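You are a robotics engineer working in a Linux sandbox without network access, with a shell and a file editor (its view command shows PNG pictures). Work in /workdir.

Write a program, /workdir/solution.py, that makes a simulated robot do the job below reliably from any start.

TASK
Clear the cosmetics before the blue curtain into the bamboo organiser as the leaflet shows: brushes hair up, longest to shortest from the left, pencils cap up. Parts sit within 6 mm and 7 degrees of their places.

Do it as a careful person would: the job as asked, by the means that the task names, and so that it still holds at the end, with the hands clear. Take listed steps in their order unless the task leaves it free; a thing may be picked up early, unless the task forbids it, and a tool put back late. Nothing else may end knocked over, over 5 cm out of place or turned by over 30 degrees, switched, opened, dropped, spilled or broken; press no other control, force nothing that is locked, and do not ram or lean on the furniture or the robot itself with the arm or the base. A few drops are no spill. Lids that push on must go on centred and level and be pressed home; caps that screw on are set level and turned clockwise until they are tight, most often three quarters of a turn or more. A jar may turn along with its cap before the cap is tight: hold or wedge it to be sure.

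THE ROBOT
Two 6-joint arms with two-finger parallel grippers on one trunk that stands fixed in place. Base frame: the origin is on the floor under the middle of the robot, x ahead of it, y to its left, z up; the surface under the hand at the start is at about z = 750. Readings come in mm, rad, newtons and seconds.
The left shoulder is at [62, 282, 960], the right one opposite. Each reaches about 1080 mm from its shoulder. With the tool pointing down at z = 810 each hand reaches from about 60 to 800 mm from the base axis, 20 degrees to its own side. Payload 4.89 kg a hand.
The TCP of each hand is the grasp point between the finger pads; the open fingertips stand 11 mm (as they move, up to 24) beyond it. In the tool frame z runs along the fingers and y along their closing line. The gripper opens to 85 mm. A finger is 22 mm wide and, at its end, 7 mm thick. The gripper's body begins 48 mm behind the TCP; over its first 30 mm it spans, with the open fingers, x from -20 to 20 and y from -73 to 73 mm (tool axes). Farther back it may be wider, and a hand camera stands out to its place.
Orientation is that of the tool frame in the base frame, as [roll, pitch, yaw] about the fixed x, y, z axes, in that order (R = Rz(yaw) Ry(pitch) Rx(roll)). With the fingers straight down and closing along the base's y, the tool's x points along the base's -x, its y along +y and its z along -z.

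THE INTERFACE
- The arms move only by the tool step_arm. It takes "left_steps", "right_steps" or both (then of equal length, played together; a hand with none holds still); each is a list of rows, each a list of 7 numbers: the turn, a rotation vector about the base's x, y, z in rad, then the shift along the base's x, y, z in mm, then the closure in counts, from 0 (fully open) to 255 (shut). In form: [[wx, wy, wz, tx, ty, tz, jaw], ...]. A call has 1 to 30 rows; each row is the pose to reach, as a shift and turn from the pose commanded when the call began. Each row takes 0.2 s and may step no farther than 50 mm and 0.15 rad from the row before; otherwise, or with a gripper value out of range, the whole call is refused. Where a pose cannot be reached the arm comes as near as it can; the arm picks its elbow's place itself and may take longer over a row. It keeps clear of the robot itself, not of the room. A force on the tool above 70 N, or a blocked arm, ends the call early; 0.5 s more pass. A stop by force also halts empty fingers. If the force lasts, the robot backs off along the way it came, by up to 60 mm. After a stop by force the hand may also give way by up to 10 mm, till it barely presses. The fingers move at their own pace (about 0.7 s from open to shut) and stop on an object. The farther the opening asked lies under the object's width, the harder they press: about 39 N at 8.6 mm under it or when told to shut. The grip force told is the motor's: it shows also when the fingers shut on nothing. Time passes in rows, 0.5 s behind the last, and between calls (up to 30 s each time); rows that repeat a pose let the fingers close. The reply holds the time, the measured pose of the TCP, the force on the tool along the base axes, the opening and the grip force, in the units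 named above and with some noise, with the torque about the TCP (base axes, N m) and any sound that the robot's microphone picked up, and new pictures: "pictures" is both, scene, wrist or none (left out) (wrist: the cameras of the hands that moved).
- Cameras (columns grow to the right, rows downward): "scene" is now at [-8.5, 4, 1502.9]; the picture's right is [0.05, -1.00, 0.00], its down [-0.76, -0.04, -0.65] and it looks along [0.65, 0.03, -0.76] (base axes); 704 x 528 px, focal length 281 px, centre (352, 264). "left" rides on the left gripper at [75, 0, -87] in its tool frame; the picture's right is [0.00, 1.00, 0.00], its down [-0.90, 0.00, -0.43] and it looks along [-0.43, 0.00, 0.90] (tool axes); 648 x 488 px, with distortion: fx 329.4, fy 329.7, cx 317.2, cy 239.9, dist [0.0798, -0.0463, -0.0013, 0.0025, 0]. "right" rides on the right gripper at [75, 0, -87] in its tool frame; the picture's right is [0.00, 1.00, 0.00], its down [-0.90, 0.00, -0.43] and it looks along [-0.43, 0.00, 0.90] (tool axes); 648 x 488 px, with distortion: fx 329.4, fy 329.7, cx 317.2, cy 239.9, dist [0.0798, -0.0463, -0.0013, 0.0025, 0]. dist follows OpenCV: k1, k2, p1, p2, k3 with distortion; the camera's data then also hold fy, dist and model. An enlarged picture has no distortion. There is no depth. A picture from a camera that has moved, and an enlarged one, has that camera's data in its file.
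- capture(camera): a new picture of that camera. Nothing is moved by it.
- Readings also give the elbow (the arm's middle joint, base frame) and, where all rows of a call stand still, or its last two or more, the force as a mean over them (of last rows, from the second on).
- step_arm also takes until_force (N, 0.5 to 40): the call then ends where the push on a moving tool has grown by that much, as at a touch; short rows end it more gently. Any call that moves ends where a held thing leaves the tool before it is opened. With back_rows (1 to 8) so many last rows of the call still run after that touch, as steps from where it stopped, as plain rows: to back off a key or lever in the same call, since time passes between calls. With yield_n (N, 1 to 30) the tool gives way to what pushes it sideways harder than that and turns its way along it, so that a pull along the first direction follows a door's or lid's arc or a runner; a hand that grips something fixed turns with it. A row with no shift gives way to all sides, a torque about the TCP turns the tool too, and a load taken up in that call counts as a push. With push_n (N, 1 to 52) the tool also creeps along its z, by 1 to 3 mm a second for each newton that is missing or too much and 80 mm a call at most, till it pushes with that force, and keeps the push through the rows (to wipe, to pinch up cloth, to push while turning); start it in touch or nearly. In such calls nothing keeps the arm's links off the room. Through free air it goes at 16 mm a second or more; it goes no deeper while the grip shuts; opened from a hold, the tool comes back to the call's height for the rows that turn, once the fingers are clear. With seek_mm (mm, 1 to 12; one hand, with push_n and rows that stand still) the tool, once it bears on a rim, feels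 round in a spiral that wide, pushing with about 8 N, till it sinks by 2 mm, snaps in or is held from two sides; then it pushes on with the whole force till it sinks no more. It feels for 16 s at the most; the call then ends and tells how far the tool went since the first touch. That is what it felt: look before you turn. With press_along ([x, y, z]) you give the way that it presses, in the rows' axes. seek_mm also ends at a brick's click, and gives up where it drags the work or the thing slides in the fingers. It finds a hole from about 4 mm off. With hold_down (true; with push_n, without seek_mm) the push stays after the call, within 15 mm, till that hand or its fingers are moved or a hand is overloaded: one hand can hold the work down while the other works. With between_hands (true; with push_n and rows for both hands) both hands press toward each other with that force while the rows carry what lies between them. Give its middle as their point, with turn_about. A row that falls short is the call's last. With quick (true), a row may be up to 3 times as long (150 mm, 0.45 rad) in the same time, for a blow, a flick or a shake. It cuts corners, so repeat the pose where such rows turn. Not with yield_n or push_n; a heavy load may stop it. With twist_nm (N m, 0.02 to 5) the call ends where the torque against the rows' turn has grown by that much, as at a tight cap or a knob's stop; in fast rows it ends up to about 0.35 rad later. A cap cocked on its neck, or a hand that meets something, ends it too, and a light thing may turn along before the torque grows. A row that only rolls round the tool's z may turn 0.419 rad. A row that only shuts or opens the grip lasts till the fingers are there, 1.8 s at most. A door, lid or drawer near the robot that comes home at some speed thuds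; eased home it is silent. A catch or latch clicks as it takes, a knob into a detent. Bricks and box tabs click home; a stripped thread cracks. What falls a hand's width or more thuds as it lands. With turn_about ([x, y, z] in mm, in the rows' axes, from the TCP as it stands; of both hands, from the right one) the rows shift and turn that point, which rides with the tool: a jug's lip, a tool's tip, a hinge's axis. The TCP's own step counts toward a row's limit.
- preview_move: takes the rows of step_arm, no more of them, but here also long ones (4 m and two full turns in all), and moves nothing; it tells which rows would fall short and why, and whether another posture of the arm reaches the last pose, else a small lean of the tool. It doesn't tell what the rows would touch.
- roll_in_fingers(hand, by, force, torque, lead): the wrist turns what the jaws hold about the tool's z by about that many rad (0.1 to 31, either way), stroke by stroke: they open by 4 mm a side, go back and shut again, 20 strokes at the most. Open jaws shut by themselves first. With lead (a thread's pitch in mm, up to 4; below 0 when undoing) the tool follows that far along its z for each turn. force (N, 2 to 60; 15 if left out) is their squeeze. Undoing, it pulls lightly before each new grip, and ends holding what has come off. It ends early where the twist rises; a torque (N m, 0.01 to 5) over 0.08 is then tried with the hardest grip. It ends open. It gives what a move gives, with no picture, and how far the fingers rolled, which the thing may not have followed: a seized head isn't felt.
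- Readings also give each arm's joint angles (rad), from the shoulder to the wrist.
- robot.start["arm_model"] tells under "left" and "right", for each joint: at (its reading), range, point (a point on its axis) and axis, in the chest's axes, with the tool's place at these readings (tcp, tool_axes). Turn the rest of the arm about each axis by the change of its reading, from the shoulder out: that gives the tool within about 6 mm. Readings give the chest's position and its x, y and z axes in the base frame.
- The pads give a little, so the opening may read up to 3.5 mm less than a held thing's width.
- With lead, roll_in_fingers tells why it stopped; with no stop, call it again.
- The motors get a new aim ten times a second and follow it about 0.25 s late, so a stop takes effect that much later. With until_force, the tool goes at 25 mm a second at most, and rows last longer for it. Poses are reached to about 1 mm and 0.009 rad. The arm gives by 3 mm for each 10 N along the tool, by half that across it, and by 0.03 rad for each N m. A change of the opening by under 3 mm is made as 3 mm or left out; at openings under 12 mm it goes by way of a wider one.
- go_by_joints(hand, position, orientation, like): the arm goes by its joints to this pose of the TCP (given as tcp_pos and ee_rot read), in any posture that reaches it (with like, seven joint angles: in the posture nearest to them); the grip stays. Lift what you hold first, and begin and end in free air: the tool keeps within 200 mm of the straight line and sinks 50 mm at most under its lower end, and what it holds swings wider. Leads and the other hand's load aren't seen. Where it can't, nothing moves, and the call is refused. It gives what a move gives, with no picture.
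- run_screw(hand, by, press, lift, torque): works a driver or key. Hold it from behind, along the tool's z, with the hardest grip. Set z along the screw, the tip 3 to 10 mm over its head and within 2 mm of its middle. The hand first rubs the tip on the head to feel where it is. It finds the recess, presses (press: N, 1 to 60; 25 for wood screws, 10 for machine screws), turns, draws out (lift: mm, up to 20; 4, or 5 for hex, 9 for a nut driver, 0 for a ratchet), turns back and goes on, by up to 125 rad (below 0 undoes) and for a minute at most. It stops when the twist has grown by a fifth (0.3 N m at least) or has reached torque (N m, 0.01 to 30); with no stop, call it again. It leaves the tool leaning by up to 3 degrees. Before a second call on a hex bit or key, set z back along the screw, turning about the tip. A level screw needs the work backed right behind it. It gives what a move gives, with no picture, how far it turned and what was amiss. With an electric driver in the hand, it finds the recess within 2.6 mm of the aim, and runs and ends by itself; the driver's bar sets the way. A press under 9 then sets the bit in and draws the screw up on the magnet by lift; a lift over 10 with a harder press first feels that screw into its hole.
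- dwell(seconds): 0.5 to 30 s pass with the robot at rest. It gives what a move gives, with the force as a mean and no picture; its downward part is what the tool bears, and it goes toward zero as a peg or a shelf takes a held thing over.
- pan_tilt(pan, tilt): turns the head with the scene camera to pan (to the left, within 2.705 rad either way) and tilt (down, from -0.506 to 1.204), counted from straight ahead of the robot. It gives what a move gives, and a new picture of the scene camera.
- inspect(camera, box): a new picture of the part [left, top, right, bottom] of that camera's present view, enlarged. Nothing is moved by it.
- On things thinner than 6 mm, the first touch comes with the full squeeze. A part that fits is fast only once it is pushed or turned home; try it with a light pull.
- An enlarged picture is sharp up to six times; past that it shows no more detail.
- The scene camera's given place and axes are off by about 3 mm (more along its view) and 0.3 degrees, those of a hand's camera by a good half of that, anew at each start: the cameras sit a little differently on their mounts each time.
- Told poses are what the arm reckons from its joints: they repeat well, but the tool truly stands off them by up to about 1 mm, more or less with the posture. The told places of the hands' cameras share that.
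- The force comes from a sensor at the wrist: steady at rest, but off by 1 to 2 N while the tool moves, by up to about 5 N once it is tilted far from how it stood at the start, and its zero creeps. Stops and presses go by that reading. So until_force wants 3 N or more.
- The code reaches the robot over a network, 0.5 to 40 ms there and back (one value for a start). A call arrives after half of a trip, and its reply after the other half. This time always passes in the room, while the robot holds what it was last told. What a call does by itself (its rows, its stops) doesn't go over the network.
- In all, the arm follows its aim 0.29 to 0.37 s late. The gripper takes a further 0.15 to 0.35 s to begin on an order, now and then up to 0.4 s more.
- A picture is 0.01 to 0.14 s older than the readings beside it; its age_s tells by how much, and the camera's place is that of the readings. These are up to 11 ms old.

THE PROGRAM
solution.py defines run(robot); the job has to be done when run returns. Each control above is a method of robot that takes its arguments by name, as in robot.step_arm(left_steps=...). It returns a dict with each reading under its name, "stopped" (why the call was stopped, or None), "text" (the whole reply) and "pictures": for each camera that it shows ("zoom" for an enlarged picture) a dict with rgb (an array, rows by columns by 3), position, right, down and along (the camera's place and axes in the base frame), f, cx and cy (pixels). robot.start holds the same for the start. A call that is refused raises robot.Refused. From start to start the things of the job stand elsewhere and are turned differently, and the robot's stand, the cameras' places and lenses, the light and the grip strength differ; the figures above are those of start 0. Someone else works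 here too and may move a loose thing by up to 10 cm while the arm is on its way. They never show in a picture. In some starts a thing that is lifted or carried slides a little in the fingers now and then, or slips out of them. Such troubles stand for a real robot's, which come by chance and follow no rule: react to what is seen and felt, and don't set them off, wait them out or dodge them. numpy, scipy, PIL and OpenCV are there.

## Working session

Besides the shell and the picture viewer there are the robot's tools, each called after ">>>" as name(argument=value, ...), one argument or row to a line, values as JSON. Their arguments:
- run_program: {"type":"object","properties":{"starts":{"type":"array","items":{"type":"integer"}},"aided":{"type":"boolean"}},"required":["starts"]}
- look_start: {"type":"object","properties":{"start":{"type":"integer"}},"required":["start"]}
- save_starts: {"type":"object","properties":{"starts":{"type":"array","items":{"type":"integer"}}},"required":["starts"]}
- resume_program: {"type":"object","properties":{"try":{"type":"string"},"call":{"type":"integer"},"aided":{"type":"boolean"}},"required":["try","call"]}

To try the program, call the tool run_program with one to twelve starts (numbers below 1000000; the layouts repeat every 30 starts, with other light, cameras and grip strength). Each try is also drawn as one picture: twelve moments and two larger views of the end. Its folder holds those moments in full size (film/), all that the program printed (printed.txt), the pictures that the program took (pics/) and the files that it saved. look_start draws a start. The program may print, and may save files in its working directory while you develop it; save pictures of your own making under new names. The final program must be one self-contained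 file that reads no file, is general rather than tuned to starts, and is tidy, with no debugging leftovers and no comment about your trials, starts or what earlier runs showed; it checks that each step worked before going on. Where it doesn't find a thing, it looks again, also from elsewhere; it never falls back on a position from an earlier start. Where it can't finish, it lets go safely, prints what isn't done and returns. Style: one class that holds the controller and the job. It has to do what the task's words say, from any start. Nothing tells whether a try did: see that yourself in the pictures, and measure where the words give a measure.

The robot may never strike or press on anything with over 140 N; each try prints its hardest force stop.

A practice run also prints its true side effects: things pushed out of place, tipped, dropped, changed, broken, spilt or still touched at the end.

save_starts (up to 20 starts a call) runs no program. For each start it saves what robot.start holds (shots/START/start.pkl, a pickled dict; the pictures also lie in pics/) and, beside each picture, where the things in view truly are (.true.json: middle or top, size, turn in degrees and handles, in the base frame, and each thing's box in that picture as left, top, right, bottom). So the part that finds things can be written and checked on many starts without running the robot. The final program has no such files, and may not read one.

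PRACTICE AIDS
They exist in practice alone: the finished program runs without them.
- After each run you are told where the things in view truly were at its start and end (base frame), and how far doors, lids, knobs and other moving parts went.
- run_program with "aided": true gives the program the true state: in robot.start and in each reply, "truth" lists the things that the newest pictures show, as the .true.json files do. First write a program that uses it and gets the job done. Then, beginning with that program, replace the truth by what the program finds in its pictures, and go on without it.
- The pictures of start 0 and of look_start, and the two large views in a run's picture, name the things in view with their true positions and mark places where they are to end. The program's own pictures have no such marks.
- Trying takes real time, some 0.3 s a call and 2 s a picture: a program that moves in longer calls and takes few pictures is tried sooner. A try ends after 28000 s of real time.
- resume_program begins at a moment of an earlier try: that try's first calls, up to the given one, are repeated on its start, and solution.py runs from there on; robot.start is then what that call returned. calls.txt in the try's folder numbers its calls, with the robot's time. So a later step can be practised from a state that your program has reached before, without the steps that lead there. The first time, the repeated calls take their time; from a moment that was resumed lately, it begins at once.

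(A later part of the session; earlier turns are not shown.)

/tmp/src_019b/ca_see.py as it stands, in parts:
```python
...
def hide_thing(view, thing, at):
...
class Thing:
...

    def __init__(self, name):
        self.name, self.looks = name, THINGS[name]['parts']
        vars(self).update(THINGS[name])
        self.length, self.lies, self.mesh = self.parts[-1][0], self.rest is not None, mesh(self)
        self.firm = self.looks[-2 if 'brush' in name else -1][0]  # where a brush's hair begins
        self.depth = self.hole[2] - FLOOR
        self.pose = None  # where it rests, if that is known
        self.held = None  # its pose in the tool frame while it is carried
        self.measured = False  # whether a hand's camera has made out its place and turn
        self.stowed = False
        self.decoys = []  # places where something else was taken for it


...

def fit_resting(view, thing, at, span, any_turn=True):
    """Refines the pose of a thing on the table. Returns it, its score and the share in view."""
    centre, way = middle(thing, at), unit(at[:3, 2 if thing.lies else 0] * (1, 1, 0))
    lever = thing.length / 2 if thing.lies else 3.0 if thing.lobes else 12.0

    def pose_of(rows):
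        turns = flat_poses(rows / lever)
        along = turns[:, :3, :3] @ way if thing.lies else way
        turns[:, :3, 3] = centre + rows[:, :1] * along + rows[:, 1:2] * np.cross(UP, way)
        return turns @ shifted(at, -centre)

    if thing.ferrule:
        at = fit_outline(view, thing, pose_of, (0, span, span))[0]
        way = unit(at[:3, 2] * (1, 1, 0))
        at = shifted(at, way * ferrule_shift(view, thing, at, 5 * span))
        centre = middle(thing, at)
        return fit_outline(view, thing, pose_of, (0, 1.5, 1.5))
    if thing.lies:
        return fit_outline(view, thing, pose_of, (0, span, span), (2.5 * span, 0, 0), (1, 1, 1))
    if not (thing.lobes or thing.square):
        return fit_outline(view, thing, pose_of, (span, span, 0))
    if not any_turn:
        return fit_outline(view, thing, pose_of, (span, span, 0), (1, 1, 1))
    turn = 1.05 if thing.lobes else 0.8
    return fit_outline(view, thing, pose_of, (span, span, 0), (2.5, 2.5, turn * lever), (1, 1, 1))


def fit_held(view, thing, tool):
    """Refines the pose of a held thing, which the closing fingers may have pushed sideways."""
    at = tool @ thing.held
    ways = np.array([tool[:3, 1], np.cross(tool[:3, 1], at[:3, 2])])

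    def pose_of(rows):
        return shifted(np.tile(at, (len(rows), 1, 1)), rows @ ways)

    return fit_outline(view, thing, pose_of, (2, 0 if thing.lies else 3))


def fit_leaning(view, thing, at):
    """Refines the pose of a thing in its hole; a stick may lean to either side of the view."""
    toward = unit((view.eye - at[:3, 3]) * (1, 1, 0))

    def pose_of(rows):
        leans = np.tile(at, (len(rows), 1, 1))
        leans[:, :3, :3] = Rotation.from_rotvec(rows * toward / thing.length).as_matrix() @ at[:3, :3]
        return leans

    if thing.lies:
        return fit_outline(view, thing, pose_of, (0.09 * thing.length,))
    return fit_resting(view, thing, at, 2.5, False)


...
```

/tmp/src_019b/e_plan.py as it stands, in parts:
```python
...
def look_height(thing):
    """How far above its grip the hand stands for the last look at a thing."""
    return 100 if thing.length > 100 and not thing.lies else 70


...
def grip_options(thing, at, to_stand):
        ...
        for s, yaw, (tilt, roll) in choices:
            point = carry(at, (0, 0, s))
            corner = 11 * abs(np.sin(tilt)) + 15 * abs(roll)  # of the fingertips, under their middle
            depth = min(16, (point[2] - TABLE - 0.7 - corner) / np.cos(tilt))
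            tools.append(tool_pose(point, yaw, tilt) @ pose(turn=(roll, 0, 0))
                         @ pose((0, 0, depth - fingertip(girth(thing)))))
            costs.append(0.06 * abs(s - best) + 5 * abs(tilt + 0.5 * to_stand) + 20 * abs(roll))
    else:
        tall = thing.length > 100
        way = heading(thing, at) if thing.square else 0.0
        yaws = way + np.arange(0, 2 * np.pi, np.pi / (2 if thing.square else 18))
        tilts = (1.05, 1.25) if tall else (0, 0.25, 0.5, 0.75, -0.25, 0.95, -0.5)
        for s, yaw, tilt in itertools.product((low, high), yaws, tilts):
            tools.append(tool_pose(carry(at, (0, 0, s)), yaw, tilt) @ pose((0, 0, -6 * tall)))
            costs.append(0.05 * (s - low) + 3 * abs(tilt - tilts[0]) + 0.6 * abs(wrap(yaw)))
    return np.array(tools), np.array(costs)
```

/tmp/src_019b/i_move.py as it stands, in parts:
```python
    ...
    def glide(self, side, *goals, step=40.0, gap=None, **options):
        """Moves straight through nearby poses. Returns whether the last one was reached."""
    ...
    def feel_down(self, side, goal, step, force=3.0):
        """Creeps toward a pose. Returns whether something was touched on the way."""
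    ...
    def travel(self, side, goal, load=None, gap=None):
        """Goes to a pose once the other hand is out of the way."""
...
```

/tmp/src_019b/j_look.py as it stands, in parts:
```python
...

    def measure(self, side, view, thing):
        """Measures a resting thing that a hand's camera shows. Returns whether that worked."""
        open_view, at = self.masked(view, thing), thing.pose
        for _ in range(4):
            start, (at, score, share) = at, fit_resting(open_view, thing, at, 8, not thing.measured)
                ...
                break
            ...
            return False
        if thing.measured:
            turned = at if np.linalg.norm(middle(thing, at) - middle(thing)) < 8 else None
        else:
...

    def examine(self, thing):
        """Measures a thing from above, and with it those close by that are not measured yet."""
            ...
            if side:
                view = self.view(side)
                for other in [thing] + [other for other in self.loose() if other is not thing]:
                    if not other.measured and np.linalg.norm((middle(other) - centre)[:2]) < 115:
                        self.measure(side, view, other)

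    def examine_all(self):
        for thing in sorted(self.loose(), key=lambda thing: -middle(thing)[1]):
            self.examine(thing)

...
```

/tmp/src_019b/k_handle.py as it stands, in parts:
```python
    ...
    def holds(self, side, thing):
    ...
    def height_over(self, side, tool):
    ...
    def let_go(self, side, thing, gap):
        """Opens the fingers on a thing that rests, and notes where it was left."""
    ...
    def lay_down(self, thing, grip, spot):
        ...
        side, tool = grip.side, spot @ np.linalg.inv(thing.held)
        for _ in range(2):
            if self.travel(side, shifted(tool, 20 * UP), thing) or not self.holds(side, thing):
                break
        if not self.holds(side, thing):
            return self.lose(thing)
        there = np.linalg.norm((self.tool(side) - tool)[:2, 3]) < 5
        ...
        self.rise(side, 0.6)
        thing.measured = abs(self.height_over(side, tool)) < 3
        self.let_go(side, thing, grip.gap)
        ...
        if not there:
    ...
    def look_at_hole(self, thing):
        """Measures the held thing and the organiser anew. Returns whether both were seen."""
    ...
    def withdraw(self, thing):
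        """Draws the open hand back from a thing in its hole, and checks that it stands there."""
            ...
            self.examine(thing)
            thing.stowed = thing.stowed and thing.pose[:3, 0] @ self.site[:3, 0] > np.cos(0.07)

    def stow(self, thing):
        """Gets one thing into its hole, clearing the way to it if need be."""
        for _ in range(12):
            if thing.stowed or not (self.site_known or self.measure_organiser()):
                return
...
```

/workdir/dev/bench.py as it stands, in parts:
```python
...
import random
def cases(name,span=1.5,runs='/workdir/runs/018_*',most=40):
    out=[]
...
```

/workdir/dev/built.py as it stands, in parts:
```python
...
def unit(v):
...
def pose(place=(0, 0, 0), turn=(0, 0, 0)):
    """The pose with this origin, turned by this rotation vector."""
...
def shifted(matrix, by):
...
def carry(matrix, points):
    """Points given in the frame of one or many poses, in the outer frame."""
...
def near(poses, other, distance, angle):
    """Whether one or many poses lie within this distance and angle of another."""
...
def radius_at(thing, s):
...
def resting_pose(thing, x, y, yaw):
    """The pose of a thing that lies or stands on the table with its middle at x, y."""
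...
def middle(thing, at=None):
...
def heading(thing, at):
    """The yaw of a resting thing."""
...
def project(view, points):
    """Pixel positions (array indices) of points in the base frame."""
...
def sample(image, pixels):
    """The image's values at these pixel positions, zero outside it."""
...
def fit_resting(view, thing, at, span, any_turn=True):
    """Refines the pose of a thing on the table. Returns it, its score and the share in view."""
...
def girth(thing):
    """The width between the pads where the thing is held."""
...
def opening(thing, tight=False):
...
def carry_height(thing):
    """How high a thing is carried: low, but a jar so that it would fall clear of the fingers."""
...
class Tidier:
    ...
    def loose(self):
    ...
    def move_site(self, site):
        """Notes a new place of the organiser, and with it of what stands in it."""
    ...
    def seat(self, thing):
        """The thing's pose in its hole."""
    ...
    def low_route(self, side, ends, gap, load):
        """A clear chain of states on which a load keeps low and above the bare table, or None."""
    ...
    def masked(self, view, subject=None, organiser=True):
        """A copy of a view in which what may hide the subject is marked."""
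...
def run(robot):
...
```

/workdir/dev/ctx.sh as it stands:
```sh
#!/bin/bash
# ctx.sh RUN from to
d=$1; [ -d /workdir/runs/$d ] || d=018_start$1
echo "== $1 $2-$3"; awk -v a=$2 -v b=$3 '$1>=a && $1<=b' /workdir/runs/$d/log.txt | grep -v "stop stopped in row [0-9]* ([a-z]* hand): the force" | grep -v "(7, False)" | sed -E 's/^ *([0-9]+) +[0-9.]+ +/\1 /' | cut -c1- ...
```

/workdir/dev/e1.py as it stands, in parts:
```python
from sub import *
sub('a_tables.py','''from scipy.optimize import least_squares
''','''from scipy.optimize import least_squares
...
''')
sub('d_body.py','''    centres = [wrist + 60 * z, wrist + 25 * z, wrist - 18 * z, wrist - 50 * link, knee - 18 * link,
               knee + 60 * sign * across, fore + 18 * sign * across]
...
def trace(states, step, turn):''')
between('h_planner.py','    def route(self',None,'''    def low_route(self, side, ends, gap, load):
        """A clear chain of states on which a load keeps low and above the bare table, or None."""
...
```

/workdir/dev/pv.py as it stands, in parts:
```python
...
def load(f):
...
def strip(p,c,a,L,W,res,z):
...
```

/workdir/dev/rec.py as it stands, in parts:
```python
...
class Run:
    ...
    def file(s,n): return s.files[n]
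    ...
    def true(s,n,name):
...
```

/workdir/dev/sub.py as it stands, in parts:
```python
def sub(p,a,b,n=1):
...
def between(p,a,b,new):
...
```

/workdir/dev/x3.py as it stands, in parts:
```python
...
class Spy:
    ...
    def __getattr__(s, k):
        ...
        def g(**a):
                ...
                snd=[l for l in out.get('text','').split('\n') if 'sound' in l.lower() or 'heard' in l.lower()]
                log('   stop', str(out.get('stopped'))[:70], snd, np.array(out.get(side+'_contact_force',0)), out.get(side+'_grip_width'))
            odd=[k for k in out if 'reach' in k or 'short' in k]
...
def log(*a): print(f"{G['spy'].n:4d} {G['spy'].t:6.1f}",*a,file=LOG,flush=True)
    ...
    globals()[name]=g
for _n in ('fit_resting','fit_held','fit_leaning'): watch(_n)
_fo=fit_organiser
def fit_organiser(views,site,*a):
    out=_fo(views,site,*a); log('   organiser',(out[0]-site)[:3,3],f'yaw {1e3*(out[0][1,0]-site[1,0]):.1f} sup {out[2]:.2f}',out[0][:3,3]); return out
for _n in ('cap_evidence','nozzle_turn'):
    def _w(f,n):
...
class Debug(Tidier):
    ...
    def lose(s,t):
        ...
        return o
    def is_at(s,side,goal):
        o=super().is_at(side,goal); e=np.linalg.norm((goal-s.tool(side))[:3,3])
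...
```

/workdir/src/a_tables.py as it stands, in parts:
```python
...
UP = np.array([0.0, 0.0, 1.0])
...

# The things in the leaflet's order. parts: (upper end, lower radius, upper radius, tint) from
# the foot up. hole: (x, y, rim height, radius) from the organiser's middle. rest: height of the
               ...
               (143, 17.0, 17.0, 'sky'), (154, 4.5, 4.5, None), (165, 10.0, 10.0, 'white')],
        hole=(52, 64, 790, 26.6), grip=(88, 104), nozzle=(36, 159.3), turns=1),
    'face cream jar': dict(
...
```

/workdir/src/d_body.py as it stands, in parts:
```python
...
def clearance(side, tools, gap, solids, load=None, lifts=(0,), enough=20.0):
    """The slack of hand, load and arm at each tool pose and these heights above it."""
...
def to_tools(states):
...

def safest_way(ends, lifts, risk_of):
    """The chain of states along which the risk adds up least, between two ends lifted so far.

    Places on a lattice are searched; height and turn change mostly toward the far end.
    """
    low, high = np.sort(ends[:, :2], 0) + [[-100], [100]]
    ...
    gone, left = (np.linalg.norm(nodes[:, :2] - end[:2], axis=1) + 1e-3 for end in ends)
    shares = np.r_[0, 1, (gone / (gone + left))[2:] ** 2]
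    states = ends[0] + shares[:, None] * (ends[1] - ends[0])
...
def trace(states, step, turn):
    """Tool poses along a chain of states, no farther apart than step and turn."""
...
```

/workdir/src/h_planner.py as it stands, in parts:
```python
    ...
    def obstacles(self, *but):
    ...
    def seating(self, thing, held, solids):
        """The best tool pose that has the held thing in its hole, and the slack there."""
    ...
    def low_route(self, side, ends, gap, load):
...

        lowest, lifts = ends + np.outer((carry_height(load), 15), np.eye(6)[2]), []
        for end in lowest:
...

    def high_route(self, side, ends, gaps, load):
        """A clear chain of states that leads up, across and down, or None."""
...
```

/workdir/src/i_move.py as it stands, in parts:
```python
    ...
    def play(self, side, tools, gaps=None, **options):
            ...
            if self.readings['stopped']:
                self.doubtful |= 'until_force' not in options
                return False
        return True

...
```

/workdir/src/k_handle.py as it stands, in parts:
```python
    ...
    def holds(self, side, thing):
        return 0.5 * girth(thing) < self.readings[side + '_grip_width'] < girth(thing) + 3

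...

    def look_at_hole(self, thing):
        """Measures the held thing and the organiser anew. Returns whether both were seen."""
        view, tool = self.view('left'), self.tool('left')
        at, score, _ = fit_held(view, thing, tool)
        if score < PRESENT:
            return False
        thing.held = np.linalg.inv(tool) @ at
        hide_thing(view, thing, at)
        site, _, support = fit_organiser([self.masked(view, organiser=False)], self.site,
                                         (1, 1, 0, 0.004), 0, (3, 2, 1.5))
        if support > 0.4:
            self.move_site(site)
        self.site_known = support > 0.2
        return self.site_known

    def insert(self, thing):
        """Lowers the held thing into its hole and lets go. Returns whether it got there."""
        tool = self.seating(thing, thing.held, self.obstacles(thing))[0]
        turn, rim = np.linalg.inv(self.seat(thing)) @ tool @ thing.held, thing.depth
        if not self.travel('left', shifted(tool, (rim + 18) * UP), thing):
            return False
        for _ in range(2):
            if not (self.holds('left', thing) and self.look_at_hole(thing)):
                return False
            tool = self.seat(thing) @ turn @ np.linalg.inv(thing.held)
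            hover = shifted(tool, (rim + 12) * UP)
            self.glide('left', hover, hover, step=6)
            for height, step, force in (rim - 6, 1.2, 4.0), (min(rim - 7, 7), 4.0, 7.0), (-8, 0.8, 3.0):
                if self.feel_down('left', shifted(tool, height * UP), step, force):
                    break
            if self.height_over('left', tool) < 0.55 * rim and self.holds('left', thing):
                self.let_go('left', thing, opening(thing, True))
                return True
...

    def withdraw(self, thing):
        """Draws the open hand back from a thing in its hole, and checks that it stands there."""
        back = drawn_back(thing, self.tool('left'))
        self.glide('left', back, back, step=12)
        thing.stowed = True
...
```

```bash
cd /workdir/dev && cat > e2.py <<'E'
from sub import *
sub('d_body.py','def safest_way(ends, lifts, risk_of):','def safest_way(ends, lifts, power, risk_of):')
sub('d_body.py','''    Places on a lattice are searched; height and turn change mostly toward the far end.
''','''    Places on a lattice are searched. Height and turn change with this power of the way gone.
''')
sub('d_body.py','[2:] ** 2]','[2:] ** power]')
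between('h_planner.py','        lowest, lifts = ends +','    def high_route','''        lowest, lifts = ends + np.outer((carry_height(load), 15), np.eye(6)[2]), np.arange(0, 150, 10)
        rooms = [clearance(side, [shifted(tool, lift * UP) for lift in lifts], gap, solids, balls)
                 for tool in to_tools(lowest)]
        for power in 2, 1.4, 1, 3:
            way = safest_way(lowest, lifts[np.argmax(np.array(rooms) > 5, 1)], power, risk)
            if clearance(side, trace(way, 10, 0.05), gap, solids, balls).min() > 3:
                return [ends[0], *way, ends[1]]
        return None

''')
# the hand no longer measures what it holds
between('ca_see.py','def fit_held(','def fit_leaning(','')
between('k_handle.py','    def look_at_hole(','    def withdraw(','''    def look_at_hole(self, thing):
        """Checks from above a hole that the organiser has not moved, or follows it if by little."""
        view = self.view('left')
        hide_thing(view, thing, self.tool('left') @ thing.held)
        site, _, support = fit_organiser([self.masked(view, organiser=False)], self.site,
                                         (1, 1, 0, 0.004), 0, (3, 2, 1.5))
        if support > 0.4 and not near(site, self.site, 2, 0.015):
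            self.move_site(site)
        self.site_known = support > 0.2
        return self.site_known

    def insert(self, thing):
        """Lowers the held thing into its hole and lets go. Returns whether it got there."""
        tool, rim = self.seating(thing, thing.held, self.obstacles(thing))[0], thing.depth
        grip = np.linalg.inv(self.site) @ tool
        if not (self.travel('left', shifted(tool, (rim + 18) * UP), thing) and self.look_at_hole(thing)):
            return False
        for nudge in NUDGES:
            tool = shifted(self.site @ grip, nudge)
            if not (self.holds('left', thing) and self.glide('left', shifted(tool, (rim + 12) * UP), step=6)):
                return False
            for height, step, force in (rim - 6, 1.2, 4.0), (min(rim - 7, 7), 4.0, 7.0), (-8, 0.8, 3.0):
                if self.feel_down('left', shifted(tool, height * UP), step, force):
                    break
            if self.height_over('left', tool) < 0.55 * rim and self.holds('left', thing):
                self.let_go('left', thing, opening(thing, True))
                return True
            self.glide('left', shifted(tool, (rim + 12) * UP), step=10)
        self.site_known = False
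        return False

''')
sub('a_tables.py','''# The things in the leaflet's order.''','''# Where to try in turn, from the middle of a hole, if a thing meets the rim.
NUDGES = ((0, 0, 0), (2, 0, 0), (-2, 0, 0), (0, 2, 0), (0, -2, 0))

# The things in the leaflet's order.''')
sub('k_handle.py',"return 0.5 * girth(thing) < self.readings[side + '_grip_width'] < girth(thing) + 3","return max(0.85 * girth(thing) - 5, 1) < self.readings[side + '_grip_width'] < girth(thing) + 3")
sub('k_handle.py',"self.glide('left', back, back, step=12)","self.glide('left', back, step=12)")
sub('i_move.py','''                self.doubtful |= 'until_force' not in options
''','''                self.doubtful |= 'until_force' not in options
                self.failed[side] += [tools[-1]] * 2 * ('blocked' in self.readings['stopped'])
''')
sub('/workdir/dev/x3.py',"for _n in ('fit_resting','fit_held','fit_leaning')","for _n in ('fit_resting','fit_leaning')")
E
python3 e2.py; grep -h "GRASP" ../runs/019_*/log.txt | awk '{n=$4" "$5; w=($(NF-1)); print n, $(NF-3), $(NF-1), $NF}' | sort | awk '{k=$1" "$2" "$3; a[k]=a[k]" "$4"/"$5} END{for(k in a) if (k ~ /False/) print k, a[k]}' | cut -c1-200; grep -h "nozzle_turn" ../runs/019_*/log.txt | wc -l; for r in ../runs/019_*; do python3 q1.py $r/ 2>/dev/null | grep lotion | cut -c1-200; done
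```

```text
blush brush False  18.0/24.8 18.0/25.7
eyeliner brush False  84.8/85.3 85.2/85.2 85.3/85.3
foundation bottle False  85.2/85.2 85.2/85.2 85.2/85.2 85.2/85.2 85.2/85.2 85.2/85.2 85.2/85.2 85.2/85.2 85.2/85.2 85.2/85.2 85.2/85.2 85.2/85.2 85.2/85.2 85.2/85.2 85.2/85.2 85.2/85.2 85.2/85.2 85.2/
lotion pump False  85.3/85.3
cleansing balm False  85.2/85.2
lip brush False  16.8/25.2 16.8/25.2 85.3/17.3
eyeshadow brush False  85.3/25.2
face cream False  85.2/85.2 85.2/85.2
28
```

```bash
cd /workdir/dev && export OMP_NUM_THREADS=1 OPENBLAS_NUM_THREADS=1; cat b3.py; ../dev/ctx.sh 019_start75 20 160 170 | grep -i "eyeliner brush\|lip brush\|search\|eyeshadow" | head -50
```

```text
# identity: each dark stick's model against each true stick, in the looks from above
from rec import *
DARK=('eyeliner brush','lip brush','eyeshadow brush','eyeliner pen','eyebrow pencil','lip liner')
def best_fit(v,z,m,t,at):
    fits=[]
    for start in (resting_pose(m,*middle(t,at)[:2],heading(t,at)+k*np.pi) for k in ((0,1) if m.ferrule else (0,))):
        a,s,sh=fit_resting(v,m,start,8); b,s2,sh2=fit_resting(z,m,a,1.5); fits.append((s,s2))
    return max(fits,key=sum)
def one(run):
    R=Run(run); out=[]; seen=set()
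    for r in R.rec:
        if r['kind']=='fit_resting' and r['args'][1]==1.5 and r['name'] in DARK and r['pic'] in R.pics and r['name'] not in seen:
            seen.add(r['name']); n=r['pic']; j,z=R.view(n); t=j.by[r['name']]; x=R.true(n,t.name); at=r['out'][0]
            if x and np.linalg.norm(np.array(x['centre'])-middle(t,at))>15: print('wrong',run,t.name); continue
            p=max(k for k in R.pics if k<n and not R.file(k).endswith('zoom.png')); v=j.masked(R.view(p)[1],t); z=j.masked(z,t)
            out.append((t.name,[best_fit(v,z,j.by[m],t,at) for m in DARK],run[-2:],n))
    return out
if __name__=='__main__':
    from multiprocessing import Pool
    O=sum(Pool(2).map(one,sorted(glob.glob('runs/019_*')+glob.glob('runs/018_*'))),[])
    for k,name in enumerate(DARK):
        a=np.array([o[1] for o in O if o[0]==name]); print(name,len(a))
        for c,lab in((0,'plain'),(1,'zoom')):
            d=a[:,k:k+1,c]-a[:,:,c]; print('  ',lab,'own',a[:,k,c].mean().round(2),'margin mean',d.mean(0),'min',d.min(0))
30 search 1 found .. missing ['eyeliner brush', 'face cream jar']
33 fit_resting lip brush (8, True) d [ 0.  -6.4  0. ] score 0.62 share 0.93 true-est [   7.6 -364.6   -0.4] tilt 89 yaw 153.0
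34 fit_resting lip brush (1.5, False) d [-0.   0.7 -0.3] score 0.53 share 0.96 true-est [   7.9 -363.9   -0.4] tilt 89 yaw 153.0
34 fit_resting eyeshadow brush (8, True) d [-0.   0.9 -0.2] score 0.65 share 0.98 
35 fit_resting eyeshadow brush (1.5, False) d [-0.   0.6 -0.8] score 0.68 share 1.00 
67 search 3 found [] missing ['eyeliner brush']
95 search 1 found ['eyeliner brush'] missing []
97 fit_resting eyeliner brush (8, True) d [-0.   1.8 -1.4] score 0.45 share 0.30 true-est [ -9.  341.8   0.4] tilt 89 yaw -37.0
98 fit_resting eyeliner brush (1.5, False) d [-0.  -2.9 -1.5] score 0.36 share 0.00 true-est [-11.7 339.8   0.4] tilt 89 yaw -37.0
100 fit_resting eyeliner brush (8, True) d [-0.   1.  -2.5] score 0.42 share 0.09 true-est [-10.4 341.5   0.4] tilt 89 yaw -37.0
103 fit_resting eyeliner brush (8, True) d [-0.   0.5 -2.2] score 0.44 share 0.36 true-est [-10.4 341.    0.4] tilt 89 yaw -37.0
104 fit_resting eyeliner brush (1.5, False) d [ 0.  -3.   0.4] score 0.37 share 0.01 true-est [-11.4 338.1   0.4] tilt 89 yaw -37.0
104 PLAN eyeliner brush -> ('blush brush', 'left', 'room 4.4 gap 25', array([ 623.6, -203.2,  774.9,  -25.1,    0. ,    0. ]), array([492.6, 121.7, 757. ])) 0.3s
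121 PLAN eyeliner brush -> ('eyeliner brush', 'left', 'room 8.0 gap 16', array([ 611.3, -201.8,  774.9,  -24.4,    0. ,    0. ]), array([ 572.6, -103.3,  752.6])) 0.2s
123 fit_resting eyeliner brush (8, False) d [ 0.2 12.2 12.8] score 0.30 share 1.00 true-est [  3.5 343.4   0.4] tilt 89 yaw -37.0
123 fit_resting eyeliner brush (8, False) d [-0.   8.3 -0.1] score 0.50 share 1.00 true-est [  6.  351.3   0.4] tilt 89 yaw -37.0
123 fit_resting eyeliner brush (8, False) d [ 0.1 -0.1  3.9] score 0.53 share 1.00 true-est [  9.5 349.5   0.4] tilt 89 yaw -37.0
124 fit_resting eyeliner brush (1.5, False) d [-0.  -0.  -0.9] score 0.56 share 1.00 true-est [  8.7 350.    0.4] tilt 89 yaw -37.0
124 GRASP eyeliner brush False w 85.3 85.3
126 fit_resting eyeliner brush (8, True) d [-0.   5.  -0.9] score 0.57 share 1.00 true-est [ 10.1 354.9   0.4] tilt 89 yaw -37.0
127 fit_resting eyeliner brush (1.5, False) d [-0.  -0.4 -0.5] score 0.46 share 1.00 true-est [  9.5 354.7   0.4] tilt 89 yaw -37.0
127 PLAN eyeliner brush -> ('eyeliner brush', 'left', 'room 8.0 gap 16', array([ 581.7, -210.1,  774.9,  -26.4,   -0. ,    0. ]), array([ 572.6, -103.3,  752.6])) 0.2s
129 fit_resting eyeliner brush (8, False) d [0.  4.2 0.5] score 0.53 share 1.00 true-est [ 11.7 353.1   0.4] tilt 89 yaw -37.0
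130 fit_resting eyeliner brush (1.5, False) d [-0.   0.4 -1.2] score 0.43 share 1.00 true-est [ 10.8 354.    0.4] tilt 89 yaw -37.0
136 GRASP eyeliner brush True w 6.7 85.3
142 LAY_DOWN eyeliner brush None w 16.0 85.3
142 PLAN eyeliner brush -> ('eyeliner brush', 'left', 'room 8.0 gap 16', array([ 564.8, -107.8,  777.2, -149.2,  -28.5,    0. ]), None) 0.2s
145 fit_resting eyeliner brush (8, False) d [-0.  -0.4 -1. ] score 0.59 share 1.00 true-est [ 30.8 235.5   0.4] tilt 89 yaw -37.0
146 fit_resting eyeliner brush (1.5, False) d [-0.   1.4 -0.6] score 0.61 share 1.00 true-est [ 29.6 236.4   0.4] tilt 89 yaw -37.0
152 GRASP eyeliner brush True w 6.7 85.3
155 fit_held eyeliner brush () d [ 0.  -1.2  0. ] score 0.64 share 0.74 true-est [ -34.1 -255.6 -166.7] tilt 89 yaw -37.0
160 RELEASE eyeliner brush foot [-0.  -0.  -7.5] lean [-0.2 -0.3]
160 INSERT eyeliner brush True w 12.8 85.3
```

```bash
cd /workdir/dev && export OMP_NUM_THREADS=1 OPENBLAS_NUM_THREADS=1; cat > b4.py <<'E'
from rec import *
DARK=('eyeliner brush','lip brush','eyeshadow brush')
def one(run):
    R=Run(run); out=[]
    for r in R.rec:
        if r['kind']=='fit_resting' and r['args'][1]==1.5 and r['name'] in DARK and r['pic'] in R.pics:
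            n=r['pic']; j,z=R.view(n); t=j.by[r['name']]; at=r['out'][0]
            if t.pose is None: continue
            d={m:(np.linalg.norm(np.array(R.true(n,m)['centre'])-middle(t,at)) if R.true(n,m) else 26) for m in DARK}; real=min(d,key=d.get)
            p=max(k for k in R.pics if k<n and not R.file(k).endswith('zoom.png')); v=j.masked(R.view(p)[1],t); z=j.masked(z,t)
            at=fit_resting(v,t,at,8)[0]; at=fit_resting(z,t,at,1.5)[0]; S=[]
            for m in DARK:
                m=j.by[m]; pt=carry(at,(0,0,t.ferrule+m.length/2-m.ferrule)); a=resting_pose(m,*pt[:2],heading(t,at))
                f=[fit_resting(w,m,a,1.5) for w in (v,z)]; S.append([f[0][1],f[1][1],f[0][2]])
            out.append((real,t.name,np.array(S),run[-8:],n,j.tool(R.pics[n]['camera'])[2,3]>990))
    return out
if __name__=='__main__':
    from multiprocessing import Pool
    O=sum(Pool(2).map(one,sorted(glob.glob('/workdir/runs/019_*')+glob.glob('/workdir/runs/018_*'))),[]); pickle.dump(O,open('/tmp/b4.pkl','wb'))
    for k,name in enumerate(DARK):
      for top in (True,False):
        a=np.array([o[2] for o in O if o[0]==name and o[5]==top]); print(name,'top' if top else 'aim',len(a))
        for lab,s in(('plain',a[...,0]),('zoom',a[...,1]),('sum',a[...,0]+a[...,1])):
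            d=s[:,k:k+1]-s; print('  ',lab,'own',s[:,k].mean().round(2),'margin mean',d.mean(0),'min',d.min(0))
    for o in O:
        s=o[2][:,:2].sum(1); k=DARK.index(o[0]); m=s[k]-np.delete(s,k).max()
        if m<.06 or o[0]!=o[1]: print(o[3],o[4],o[5],'real',o[0],'as',o[1],s,o[2][:,2])
E
time python3 b4.py
```

```text
eyeliner brush top 26
   plain own 0.64 margin mean [0.   0.   0.08] min [ 0.   -0.02  0.04]
   zoom own 0.64 margin mean [0.   0.12 0.17] min [0.   0.08 0.1 ]
   sum own 1.28 margin mean [0.   0.13 0.25] min [0.   0.06 0.17]
eyeliner brush aim 39
   plain own 0.62 margin mean [0.   0.03 0.09] min [ 0.   -0.02 -0.02]
   zoom own 0.66 margin mean [0.   0.1  0.17] min [0.   0.03 0.08]
   sum own 1.28 margin mean [0.   0.13 0.25] min [0.   0.05 0.12]
lip brush top 29
   plain own 0.63 margin mean [0.11 0.   0.07] min [-0.08  0.    0.02]
   zoom own 0.64 margin mean [0.09 0.   0.17] min [-0.09  0.    0.02]
   sum own 1.27 margin mean [0.2  0.   0.24] min [-0.14  0.    0.12]
lip brush aim 52
   plain own 0.66 margin mean [0.02 0.   0.12] min [-0.08  0.    0.02]
   zoom own 0.68 margin mean [0.04 0.   0.19] min [-0.08  0.    0.02]
   sum own 1.34 margin mean [0.07 0.   0.31] min [-0.16  0.    0.05]
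eyeshadow brush top 25
   plain own 0.68 margin mean [0.19 0.1  0.  ] min [-0.01  0.05  0.  ]
   zoom own 0.69 margin mean [0.15 0.14 0.  ] min [0.   0.04 0.  ]
   sum own 1.37 margin mean [0.34 0.24 0.  ] min [-0.    0.09  0.  ]
eyeshadow brush aim 50
   plain own 0.69 margin mean [0.04 0.04 0.  ] min [-0.17 -0.09  0.  ]
   zoom own 0.71 margin mean [0.08 0.1  0.  ] min [-0.26 -0.11  0.  ]
   sum own 1.41 margin mean [0.12 0.14 0.  ] min [-0.43 -0.2   0.  ]
8_start0 238 False real lip brush as lip brush [1.48 1.5  1.06] [1. 1. 1.]
_start13 405 False real lip brush as lip brush [1.32 1.34 1.14] [1. 1. 1.]
_start13 440 False real eyeshadow brush as eyeshadow brush [1.41 1.39 1.44] [1. 1. 1.]
_start19 267 False real lip brush as lip brush [1.56 1.57 1.13] [1. 1. 1.]
_start22 113 False real eyeliner brush as eyeliner brush [1.32 1.26 1.03] [1. 1. 1.]
_start25 165 False real lip brush as lip brush [0.94 1.   0.79] [1. 1. 1.]
_start27 340 False real lip brush as lip brush [1.5  1.52 1.06] [1. 1. 1.]
_start28 691 False real eyeshadow brush as eyeshadow brush [1.3  1.26 1.32] [1. 1. 1.]
8_start5 54 True real lip brush as lip brush [1.43 1.43 1.14] [0.64 0.83 1.  ]
8_start5 229 False real lip brush as lip brush [1.51 1.46 1.04] [1. 1. 1.]
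8_start9 355 False real lip brush as lip brush [1.47 1.47 1.04] [1. 1. 1.]
8_start9 389 False real eyeshadow brush as eyeshadow brush [1.39 1.46 1.51] [1. 1. 1.]
_start62 103 False real eyeshadow brush as eyeliner brush [1.49 1.26 1.06] [0.56 0.79 1.  ]
_start62 245 False real lip brush as lip brush [1.32 1.37 1.27] [1. 1. 1.]
_start64 252 False real lip brush as lip brush [1.39 1.35 1.12] [1. 1. 1.]
_start66 212 False real lip brush as lip brush [1.53 1.53 1.03] [1. 1. 1.]
_start67 193 False real lip brush as lip brush [1.43 1.33 1.28] [1. 1. 1.]
_start68 190 False real lip brush as lip brush [1.47 1.46 1.09] [1. 1. 1.]
_start70 206 False real lip brush as lip brush [1.28 1.33 1.23] [1. 1. 1.]
_start71 234 False real lip brush as lip brush [1.34 1.37 1.26] [1. 1. 1.]
_start71 268 False real eyeshadow brush as eyeshadow brush [1.42 1.36 1.46] [1. 1. 1.]
_start71 271 True real eyeshadow brush as eyeshadow brush [1.42 1.32 1.41] [1. 1. 1.]
_start71 274 False real eyeshadow brush as eyeshadow brush [1.42 1.39 1.46] [1. 1. 1.]
_start72 198 False real lip brush as lip brush [1.51 1.51 1.09] [1. 1. 1.]
_start74 212 False real lip brush as lip brush [1.53 1.49 1.1 ] [1. 1. 1.]
_start74 228 False real lip brush as lip brush [1.46 1.44 1.09] [1. 1. 1.]
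_start75 34 True real eyeliner brush as lip brush [1.26 1.1  0.93] [0.94 0.92 0.92]
_start75 98 True real lip brush as eyeliner brush [0.83 0.69 0.49] [0.24 0.39 0.38]
_start75 104 True real lip brush as eyeliner brush [0.91 0.78 0.65] [0.08 0.33 0.28]
_start75 124 False real lip brush as eyeliner brush [1.09 1.01 0.78] [1. 1. 1.]
_start75 127 True real lip brush as eyeliner brush [1.03 0.98 0.78] [1. 1. 1.]
_start75 130 False real lip brush as eyeliner brush [0.95 0.85 0.67] [1. 1. 1.]
_start75 146 False real lip brush as eyeliner brush [1.05 0.9  0.75] [1.   0.99 0.94]
_start75 222 False real eyeliner brush as lip brush [1.31 1.18 1.06] [1.   0.98 0.98]
_start75 240 False real eyeliner brush as lip brush [1.37 1.32 1.08] [1. 1. 1.]
_start75 257 False real eyeliner brush as lip brush [1.37 1.31 1.08] [1. 1. 1.]
_start77 198 False real lip brush as lip brush [1.29 1.27 1.21] [1. 1. 1.]
_start77 232 False real eyeshadow brush as eyeshadow brush [1.37 1.36 1.43] [1. 1. 1.]
_start78 229 False real lip brush as lip brush [1.34 1.39 1.21] [1. 1. 1.]
_start78 262 False real eyeshadow brush as eyeshadow brush [1.29 1.4  1.38] [1. 1. 1.]
real	0m15.272s
user	0m28.395s
sys	0m1.022s
```

```bash
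cd /workdir/dev && export OMP_NUM_THREADS=1 OPENBLAS_NUM_THREADS=1; cat > b5.py <<'E'
# rectified strips of the black brushes at their true places
from rec import *
DARK=('eyeliner brush','lip brush','eyeshadow brush')
def one(run):
    R=Run(run); out=[]
    for r in R.rec:
        if r['kind']=='fit_resting' and r['args'][1]==1.5 and r['name'] in DARK and r['pic'] in R.pics:
            n=r['pic']; j,z=R.view(n); t=j.by[r['name']]; at=r['out'][0]
            if t.pose is None: continue
            d={m:(np.linalg.norm(np.array(R.true(n,m)['centre'])-middle(t,at)) if R.true(n,m) else 26) for m in DARK}; real=min(d,key=d.get)
            if real!=t.name: continue
            p=max(k for k in R.pics if k<n and not R.file(k).endswith('zoom.png')); v=j.masked(R.view(p)[1],t); z=j.masked(z,t)
            at=fit_resting(v,t,at,8)[0]; at=fit_resting(z,t,at,1.5)[0]
            s,y=np.meshgrid(np.arange(-150,70,.4),np.arange(-10,10,.4)); side=np.cross(UP,unit(at[:3,2]))
            P=carry(at,(0,0,t.ferrule))+s[...,None]*at[:3,2]+y[...,None]*side
            out.append((real,j.tool(R.pics[n]['camera'])[2,3]>990,sample(z.log,project(z,P)),sample(v.log,project(v,P)),run[-8:],n))
    return out
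if __name__=='__main__':
    from multiprocessing import Pool
    O=sum(Pool(2).map(one,sorted(glob.glob('/workdir/runs/019_*'))),[]); pickle.dump(O,open('/tmp/b5.pkl','wb'))
    cols=[]
    for top in (True,False):
        rows=[]
        for name in DARK: rows+=[o[2] for o in O if o[0]==name and o[1]==top][:6]
        cols.append(np.vstack(rows))
    im=np.clip((np.hstack(cols)-2.5)/3*255,0,255).astype(np.uint8); cv2.imwrite('/workdir/pics/a.png',im[:,:,::-1])
E
python3 b5.py
```

```text
(no output)
```

View /workdir/pics/a.png

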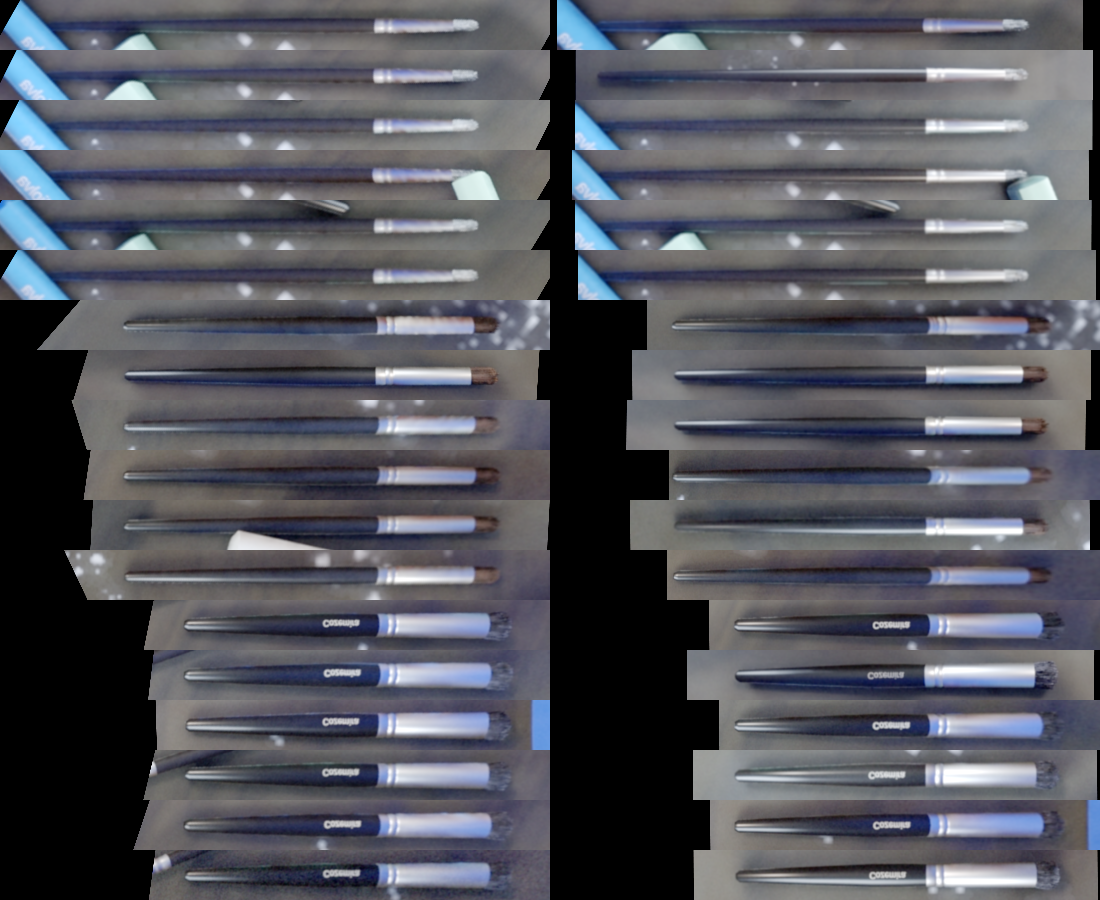

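```bash
cd /workdir/dev && export OMP_NUM_THREADS=1 OPENBLAS_NUM_THREADS=1; sed -i "s#sorted(glob.glob('/workdir/runs/019_\*')))#sorted(glob.glob('/workdir/runs/019_*')+glob.glob('/workdir/runs/018_*')))#" b5.py; python3 b5.py; cat > b6.py <<'E'
from lib import *
import pickle
O=pickle.load(open('/tmp/b5.pkl','rb')); DARK=('eyeliner brush','lip brush','eyeshadow brush')
s=np.arange(-150,70,.4); y=np.arange(-10,10,.4)
def feats(strip):
    L=strip.mean(2); p=np.median(L[:,(s>12)&(s<29)],1); g=np.gradient(p)
    mid=np.abs(y)<6.5; top=p[np.abs(y)<2].max(); base=np.median(p[np.abs(y)>6])
    w1=y[np.argmin(np.where(mid&(y>0),g,0))]-y[np.argmax(np.where(mid&(y<0),g,0))]
    w2=.4*np.clip((p[mid]-base)/(top-base)*2.5-.5,0,1).sum()
    a=L[np.abs(y)<1.3].mean(0); m=(s>12)&(s<29); lev=np.median(a[m]); bright=np.clip((a-base)/(lev-base)*2-.4,0,1)
    ln=.4*bright[(s>12)&(s<50)].sum()+12
    return w1,w2,ln,top-base
for name in DARK:
    for top in(True,False):
        oo=[o for o in O if o[0]==name and o[1]==top]; a=np.array([feats(o[2]) for o in oo]); print(name,top,len(a),'pct',np.percentile(a,[0,5,50,95,100],axis=0).T.round(1).tolist())
E
python3 b6.py
```

```text
eyeliner brush True 25 pct [[3.6, 3.7, 4.4, 4.8, 4.8], [3.5, 3.5, 3.7, 3.8, 3.9], [40.6, 40.8, 41.1, 44.7, 45.7], [0.9, 1.0, 1.1, 1.1, 1.2]]
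eyeliner brush False 36 pct [[-3.6, 3.2, 4.2, 4.5, 5.2], [3.3, 3.4, 3.7, 4.2, 4.9], [25.8, 36.9, 40.7, 41.2, 41.4], [0.2, 0.9, 1.3, 1.4, 1.5]]
lip brush True 26 pct [[5.2, 5.7, 6.8, 7.2, 7.2], [5.2, 5.6, 6.3, 7.0, 8.5], [38.6, 39.0, 39.8, 40.5, 48.0], [-0.4, 1.0, 1.3, 1.8, 2.1]]
lip brush False 49 pct [[4.8, 5.8, 6.8, 7.2, 11.6], [4.7, 4.9, 5.9, 6.7, 9.8], [22.4, 38.6, 40.5, 42.0, 49.4], [-0.5, 0.8, 1.3, 1.8, 2.0]]
eyeshadow brush True 25 pct [[8.4, 8.5, 9.6, 9.6, 9.6], [8.3, 8.4, 8.6, 8.9, 8.9], [45.4, 45.4, 46.0, 46.5, 46.9], [1.4, 1.4, 1.5, 1.8, 1.9]]
eyeshadow brush False 49 pct [[8.0, 8.0, 9.2, 9.6, 10.0], [6.3, 7.0, 8.4, 9.0, 9.2], [42.2, 43.7, 45.0, 47.3, 47.7], [1.3, 1.3, 1.6, 1.9, 2.1]]
```

```bash
cd /workdir/dev && cat > e3.py <<'E'
from sub import *
sub('ca_see.py','def fit_resting(','''def ferrule_width(view, thing, at):
    """The width of the bright band where a black brush has its ferrule; 0 if there is none."""
    across = np.arange(-6.4, 6.5, 0.2)
    points = [[(0, y, thing.ferrule + s) for s in range(12, 29)] for y in across]
    light = np.median(sample(view.log, project(view, carry(at, points))).mean(2), 1)
    left, right = np.array_split(np.gradient(cv2.blur(light, (1, 3))[:, 0]), 2)
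    return 0.2 * (len(left) - left.argmax() + right.argmin()) if np.ptp(light) > 0.6 else 0.0


def fit_resting(''')
sub('ca_see.py','''    def __init__(self, name):
        self.name, self.looks''','''    @property
    def tall(self):
        return self.length > 100 and not self.lies

    def __init__(self, name):
        self.name, self.looks''')
sub('j_look.py','''        if thing.measured:
            turned = at''','''        if thing.ferrule and not thing.measured and not self.is_own_ferrule(close, thing, at):
            return False
        if thing.measured:
            turned = at''')
sub('j_look.py','''    def measure(self, side''','''    def is_own_ferrule(self, view, thing, at):
        """Tells a black brush from its like by the ferrule; hands the place to the right one."""
        width = ferrule_width(view, thing, at)
        owner = min((other for other in self.things if other.ferrule),
                    key=lambda other: abs(2 * radius_at(other, other.ferrule + 20) - width))
        if width and owner is not thing and not (owner.measured or owner.stowed):
            centre = carry(at, (0, 0, thing.ferrule - owner.ferrule + owner.length / 2))
            owner.pose = resting_pose(owner, *centre[:2], heading(thing, at))
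            self.lose(thing)
        return width and owner is thing

    def measure(self, side''')
sub('j_look.py','''                    if not other.measured and np.linalg.norm((middle(other) - centre)[:2]) < 115:''','''                    if (other.pose is not None and not other.measured
                            and np.linalg.norm((middle(other) - centre)[:2]) < 115):''')
sub('j_look.py','''        for thing in sorted(self.loose(), key=lambda thing: -middle(thing)[1]):
            self.examine(thing)''','''        for thing in sorted(self.loose(), key=lambda thing: -middle(thing)[1]):
            self.examine(thing)''')
sub('e_plan.py',"100 if thing.length > 100 and not thing.lies else 70","100 if thing.tall else 70")
sub('e_plan.py',"        tall = thing.length > 100\n","")
sub('e_plan.py',"if tall else","if thing.tall else"); sub('e_plan.py',"-6 * tall","-6 * thing.tall")
sub('k_handle.py','''        view = self.view(side)
        if not self.measure(side, view, thing):
            thing.measured = False
            return None
''','''        view, known = self.view(side), thing.pose
        if not self.measure(side, view, thing):
            thing.measured = False
            return None
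        if thing.tall and near(thing.pose, known, 4, 0.1):
            thing.pose = known  # this look is from the side, and tells the distance less well
''')
sub('k_handle.py',"thing.measured = abs(self.height_over(side, tool)) < 3","thing.measured = abs(self.height_over(side, tool)) < 3 and not thing.tall")
sub('k_handle.py',"thing.pose[:3, 0] @ self.site[:3, 0] > np.cos(0.07)","thing.pose[:3, 0] @ self.seat(thing)[:3, 0] > np.cos(0.07)")
sub('a_tables.py',"nozzle=(36, 159.3), turns=1),","nozzle=(36, 159.3), turns=1,\n        slant=((0, 0, 0), (0, 0, -0.022))),")
sub('k_handle.py','''            for _ in range(2):
                self.failed = {'left': [], 'right': []}
                for thing in self.things:
                    self.stow(thing)
''','''            for _ in range(2):
                for _, tier in itertools.groupby(self.things, lambda thing: thing.depth):
                    for thing in list(tier) * 2:
                        self.stow(thing)
''')
sub('k_handle.py','''        for _ in range(12):
            if thing.stowed or''','''        self.failed, thing.decoys = {'left': [], 'right': []}, []
        for _ in range(12):
            if thing.stowed or''')
sub('/workdir/dev/x3.py',"for _n in ('cap_evidence','nozzle_turn'):","for _n in ('cap_evidence','nozzle_turn','ferrule_width'):")
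sub('/workdir/dev/x3.py',"    def is_at(","""    def low_route(s,side,ends,gap,load):
        o=super().low_route(side,ends,gap,load)
        if o is None: log('   no lane',load.name)
        return o
    def is_at(""")
sub('/workdir/dev/x3.py',"snd, np.array(out.get(side+'_contact_force',0))","snd, np.array(out.get(side+'_tcp_pos',0)), np.array(out.get(side+'_contact_force',0))")
E
python3 e3.py; cat > b7.py <<'E'
from rec import *
DARK=('eyeliner brush','lip brush','eyeshadow brush')
def one(run):
    R=Run(run); out=[]
    for r in R.rec:
        if r['kind']=='fit_resting' and r['args'][1]==1.5 and r['name'] in DARK and r['pic'] in R.pics:
            n=r['pic']; j,z=R.view(n); t=j.by[r['name']]; at=r['out'][0]
            if t.pose is None: continue
            d={m:(np.linalg.norm(np.array(R.true(n,m)['centre'])-middle(t,at)) if R.true(n,m) else 26) for m in DARK}; real=min(d,key=d.get)
            p=max(k for k in R.pics if k<n and not R.file(k).endswith('zoom.png')); v=j.masked(R.view(p)[1],t); z=j.masked(z,t)
            at=fit_resting(v,t,at,8)[0]; at=max((fit_resting(z,t,at,s) for s in(1.5,7)),key=lambda f:f[1])[0]
            out.append((real,t.name,ferrule_width(z,t,at),run[-8:],n,j.tool(R.pics[n]['camera'])[2,3]>990))
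    return out
if __name__=='__main__':
    from multiprocessing import Pool
    O=sum(Pool(2).map(one,sorted(glob.glob('/workdir/runs/019_*')+glob.glob('/workdir/runs/018_*'))),[])
    for name in DARK:
        for top in (True,False): print(name,top,np.percentile([o[2] for o in O if o[0]==name and o[5]==top],[0,5,50,95,100]))
    for o in O:
        if DARK[np.argmin(np.abs(np.array([4.64,6.6,9.4])-o[2]))]!=o[0] or not o[2] or o[0]!=o[1]: print(o)
E
export OMP_NUM_THREADS=1 OPENBLAS_NUM_THREADS=1; python3 b7.py
```

```text
eyeliner brush True [3.6  3.65 4.4  4.6  4.8 ]
eyeliner brush False [3.2 3.4 4.2 4.8 5. ]
lip brush True [4.2  5.56 7.   7.56 8.2 ]
lip brush False [0.   4.75 6.8  7.2  7.2 ]
eyeshadow brush True [8.2  8.52 9.6  9.8  9.8 ]
eyeshadow brush False [3.8 8.2 9.2 9.6 9.6]
('lip brush', 'lip brush', np.float64(5.2), '_start22', 247, np.False_)
('eyeshadow brush', 'eyeliner brush', np.float64(3.8000000000000003), '_start62', 103, np.False_)
('lip brush', 'lip brush', np.float64(5.4), '_start67', 193, np.False_)
('lip brush', 'lip brush', np.float64(5.4), '_start72', 56, np.True_)
('eyeliner brush', 'lip brush', np.float64(3.6), '_start75', 34, np.True_)
('lip brush', 'eyeliner brush', np.float64(7.800000000000001), '_start75', 98, np.True_)
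('lip brush', 'eyeliner brush', np.float64(8.200000000000001), '_start75', 104, np.True_)
('lip brush', 'eyeliner brush', np.float64(4.2), '_start75', 124, np.False_)
('lip brush', 'eyeliner brush', np.float64(4.2), '_start75', 127, np.True_)
('lip brush', 'eyeliner brush', np.float64(4.2), '_start75', 130, np.False_)
('lip brush', 'eyeliner brush', 0.0, '_start75', 146, np.False_)
('eyeliner brush', 'lip brush', np.float64(4.2), '_start75', 222, np.False_)
('eyeliner brush', 'lip brush', np.float64(4.6000000000000005), '_start75', 240, np.False_)
('eyeliner brush', 'lip brush', np.float64(4.6000000000000005), '_start75', 257, np.False_)
```

```bash
cd /workdir/dev && export OMP_NUM_THREADS=1 OPENBLAS_NUM_THREADS=1; cat > b6.py <<'E'
from lib import *
import pickle
O=pickle.load(open('/tmp/b5.pkl','rb')); DARK=('eyeliner brush','lip brush','eyeshadow brush')
s=np.arange(-150,70,.4); y=np.arange(-10,10,.4)
def feats(strip,a,b):
    L=strip.mean(2); p=np.median(L[:,(s>a)&(s<b)],1); yy=np.arange(-6.4,6.5,.2); p=np.interp(yy,y,p)
    l,r=np.array_split(np.gradient(cv2.blur(p,(1,3))[:,0]),2); return .2*(len(l)-l.argmax()+r.argmin())
for a,b in((1,10),(2,18),(8,20),(12,29),(20,31)):
    print(a,b,[np.percentile([feats(o[2],a,b) for o in O if o[0]==name],[0,3,10,50,90,97,100]).round(1).tolist() for name in DARK])
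E
python3 b6.py; cd ..; python3 dev/rec.py 019_start75 34 98 127
```

```text
1 10 [[3.6, 4.4, 4.4, 4.8, 5.4, 5.4, 12.4], [1.0, 5.2, 5.8, 6.6, 7.2, 7.2, 7.4], [7.4, 7.6, 8.0, 8.8, 9.2, 9.4, 9.6]]
2 18 [[3.6, 4.0, 4.0, 4.6, 5.2, 5.4, 12.4], [1.2, 5.4, 5.8, 6.8, 7.2, 7.2, 7.4], [6.4, 8.0, 8.0, 8.8, 9.3, 9.4, 9.4]]
8 20 [[3.4, 3.8, 4.0, 4.4, 5.0, 5.3, 11.2], [4.4, 5.4, 5.9, 6.8, 7.2, 7.2, 7.6], [6.4, 8.0, 8.0, 9.0, 9.4, 9.6, 9.6]]
12 29 [[3.2, 3.5, 3.8, 4.2, 4.6, 4.8, 12.4], [2.2, 5.4, 6.0, 6.8, 7.2, 7.2, 7.4], [8.2, 8.2, 8.6, 9.4, 9.6, 9.8, 9.8]]
20 31 [[3.2, 3.6, 3.8, 4.2, 4.4, 4.6, 12.4], [5.2, 5.4, 6.2, 6.8, 7.1, 7.2, 8.0], [8.2, 8.4, 8.8, 9.4, 9.8, 9.8, 10.0]]
```

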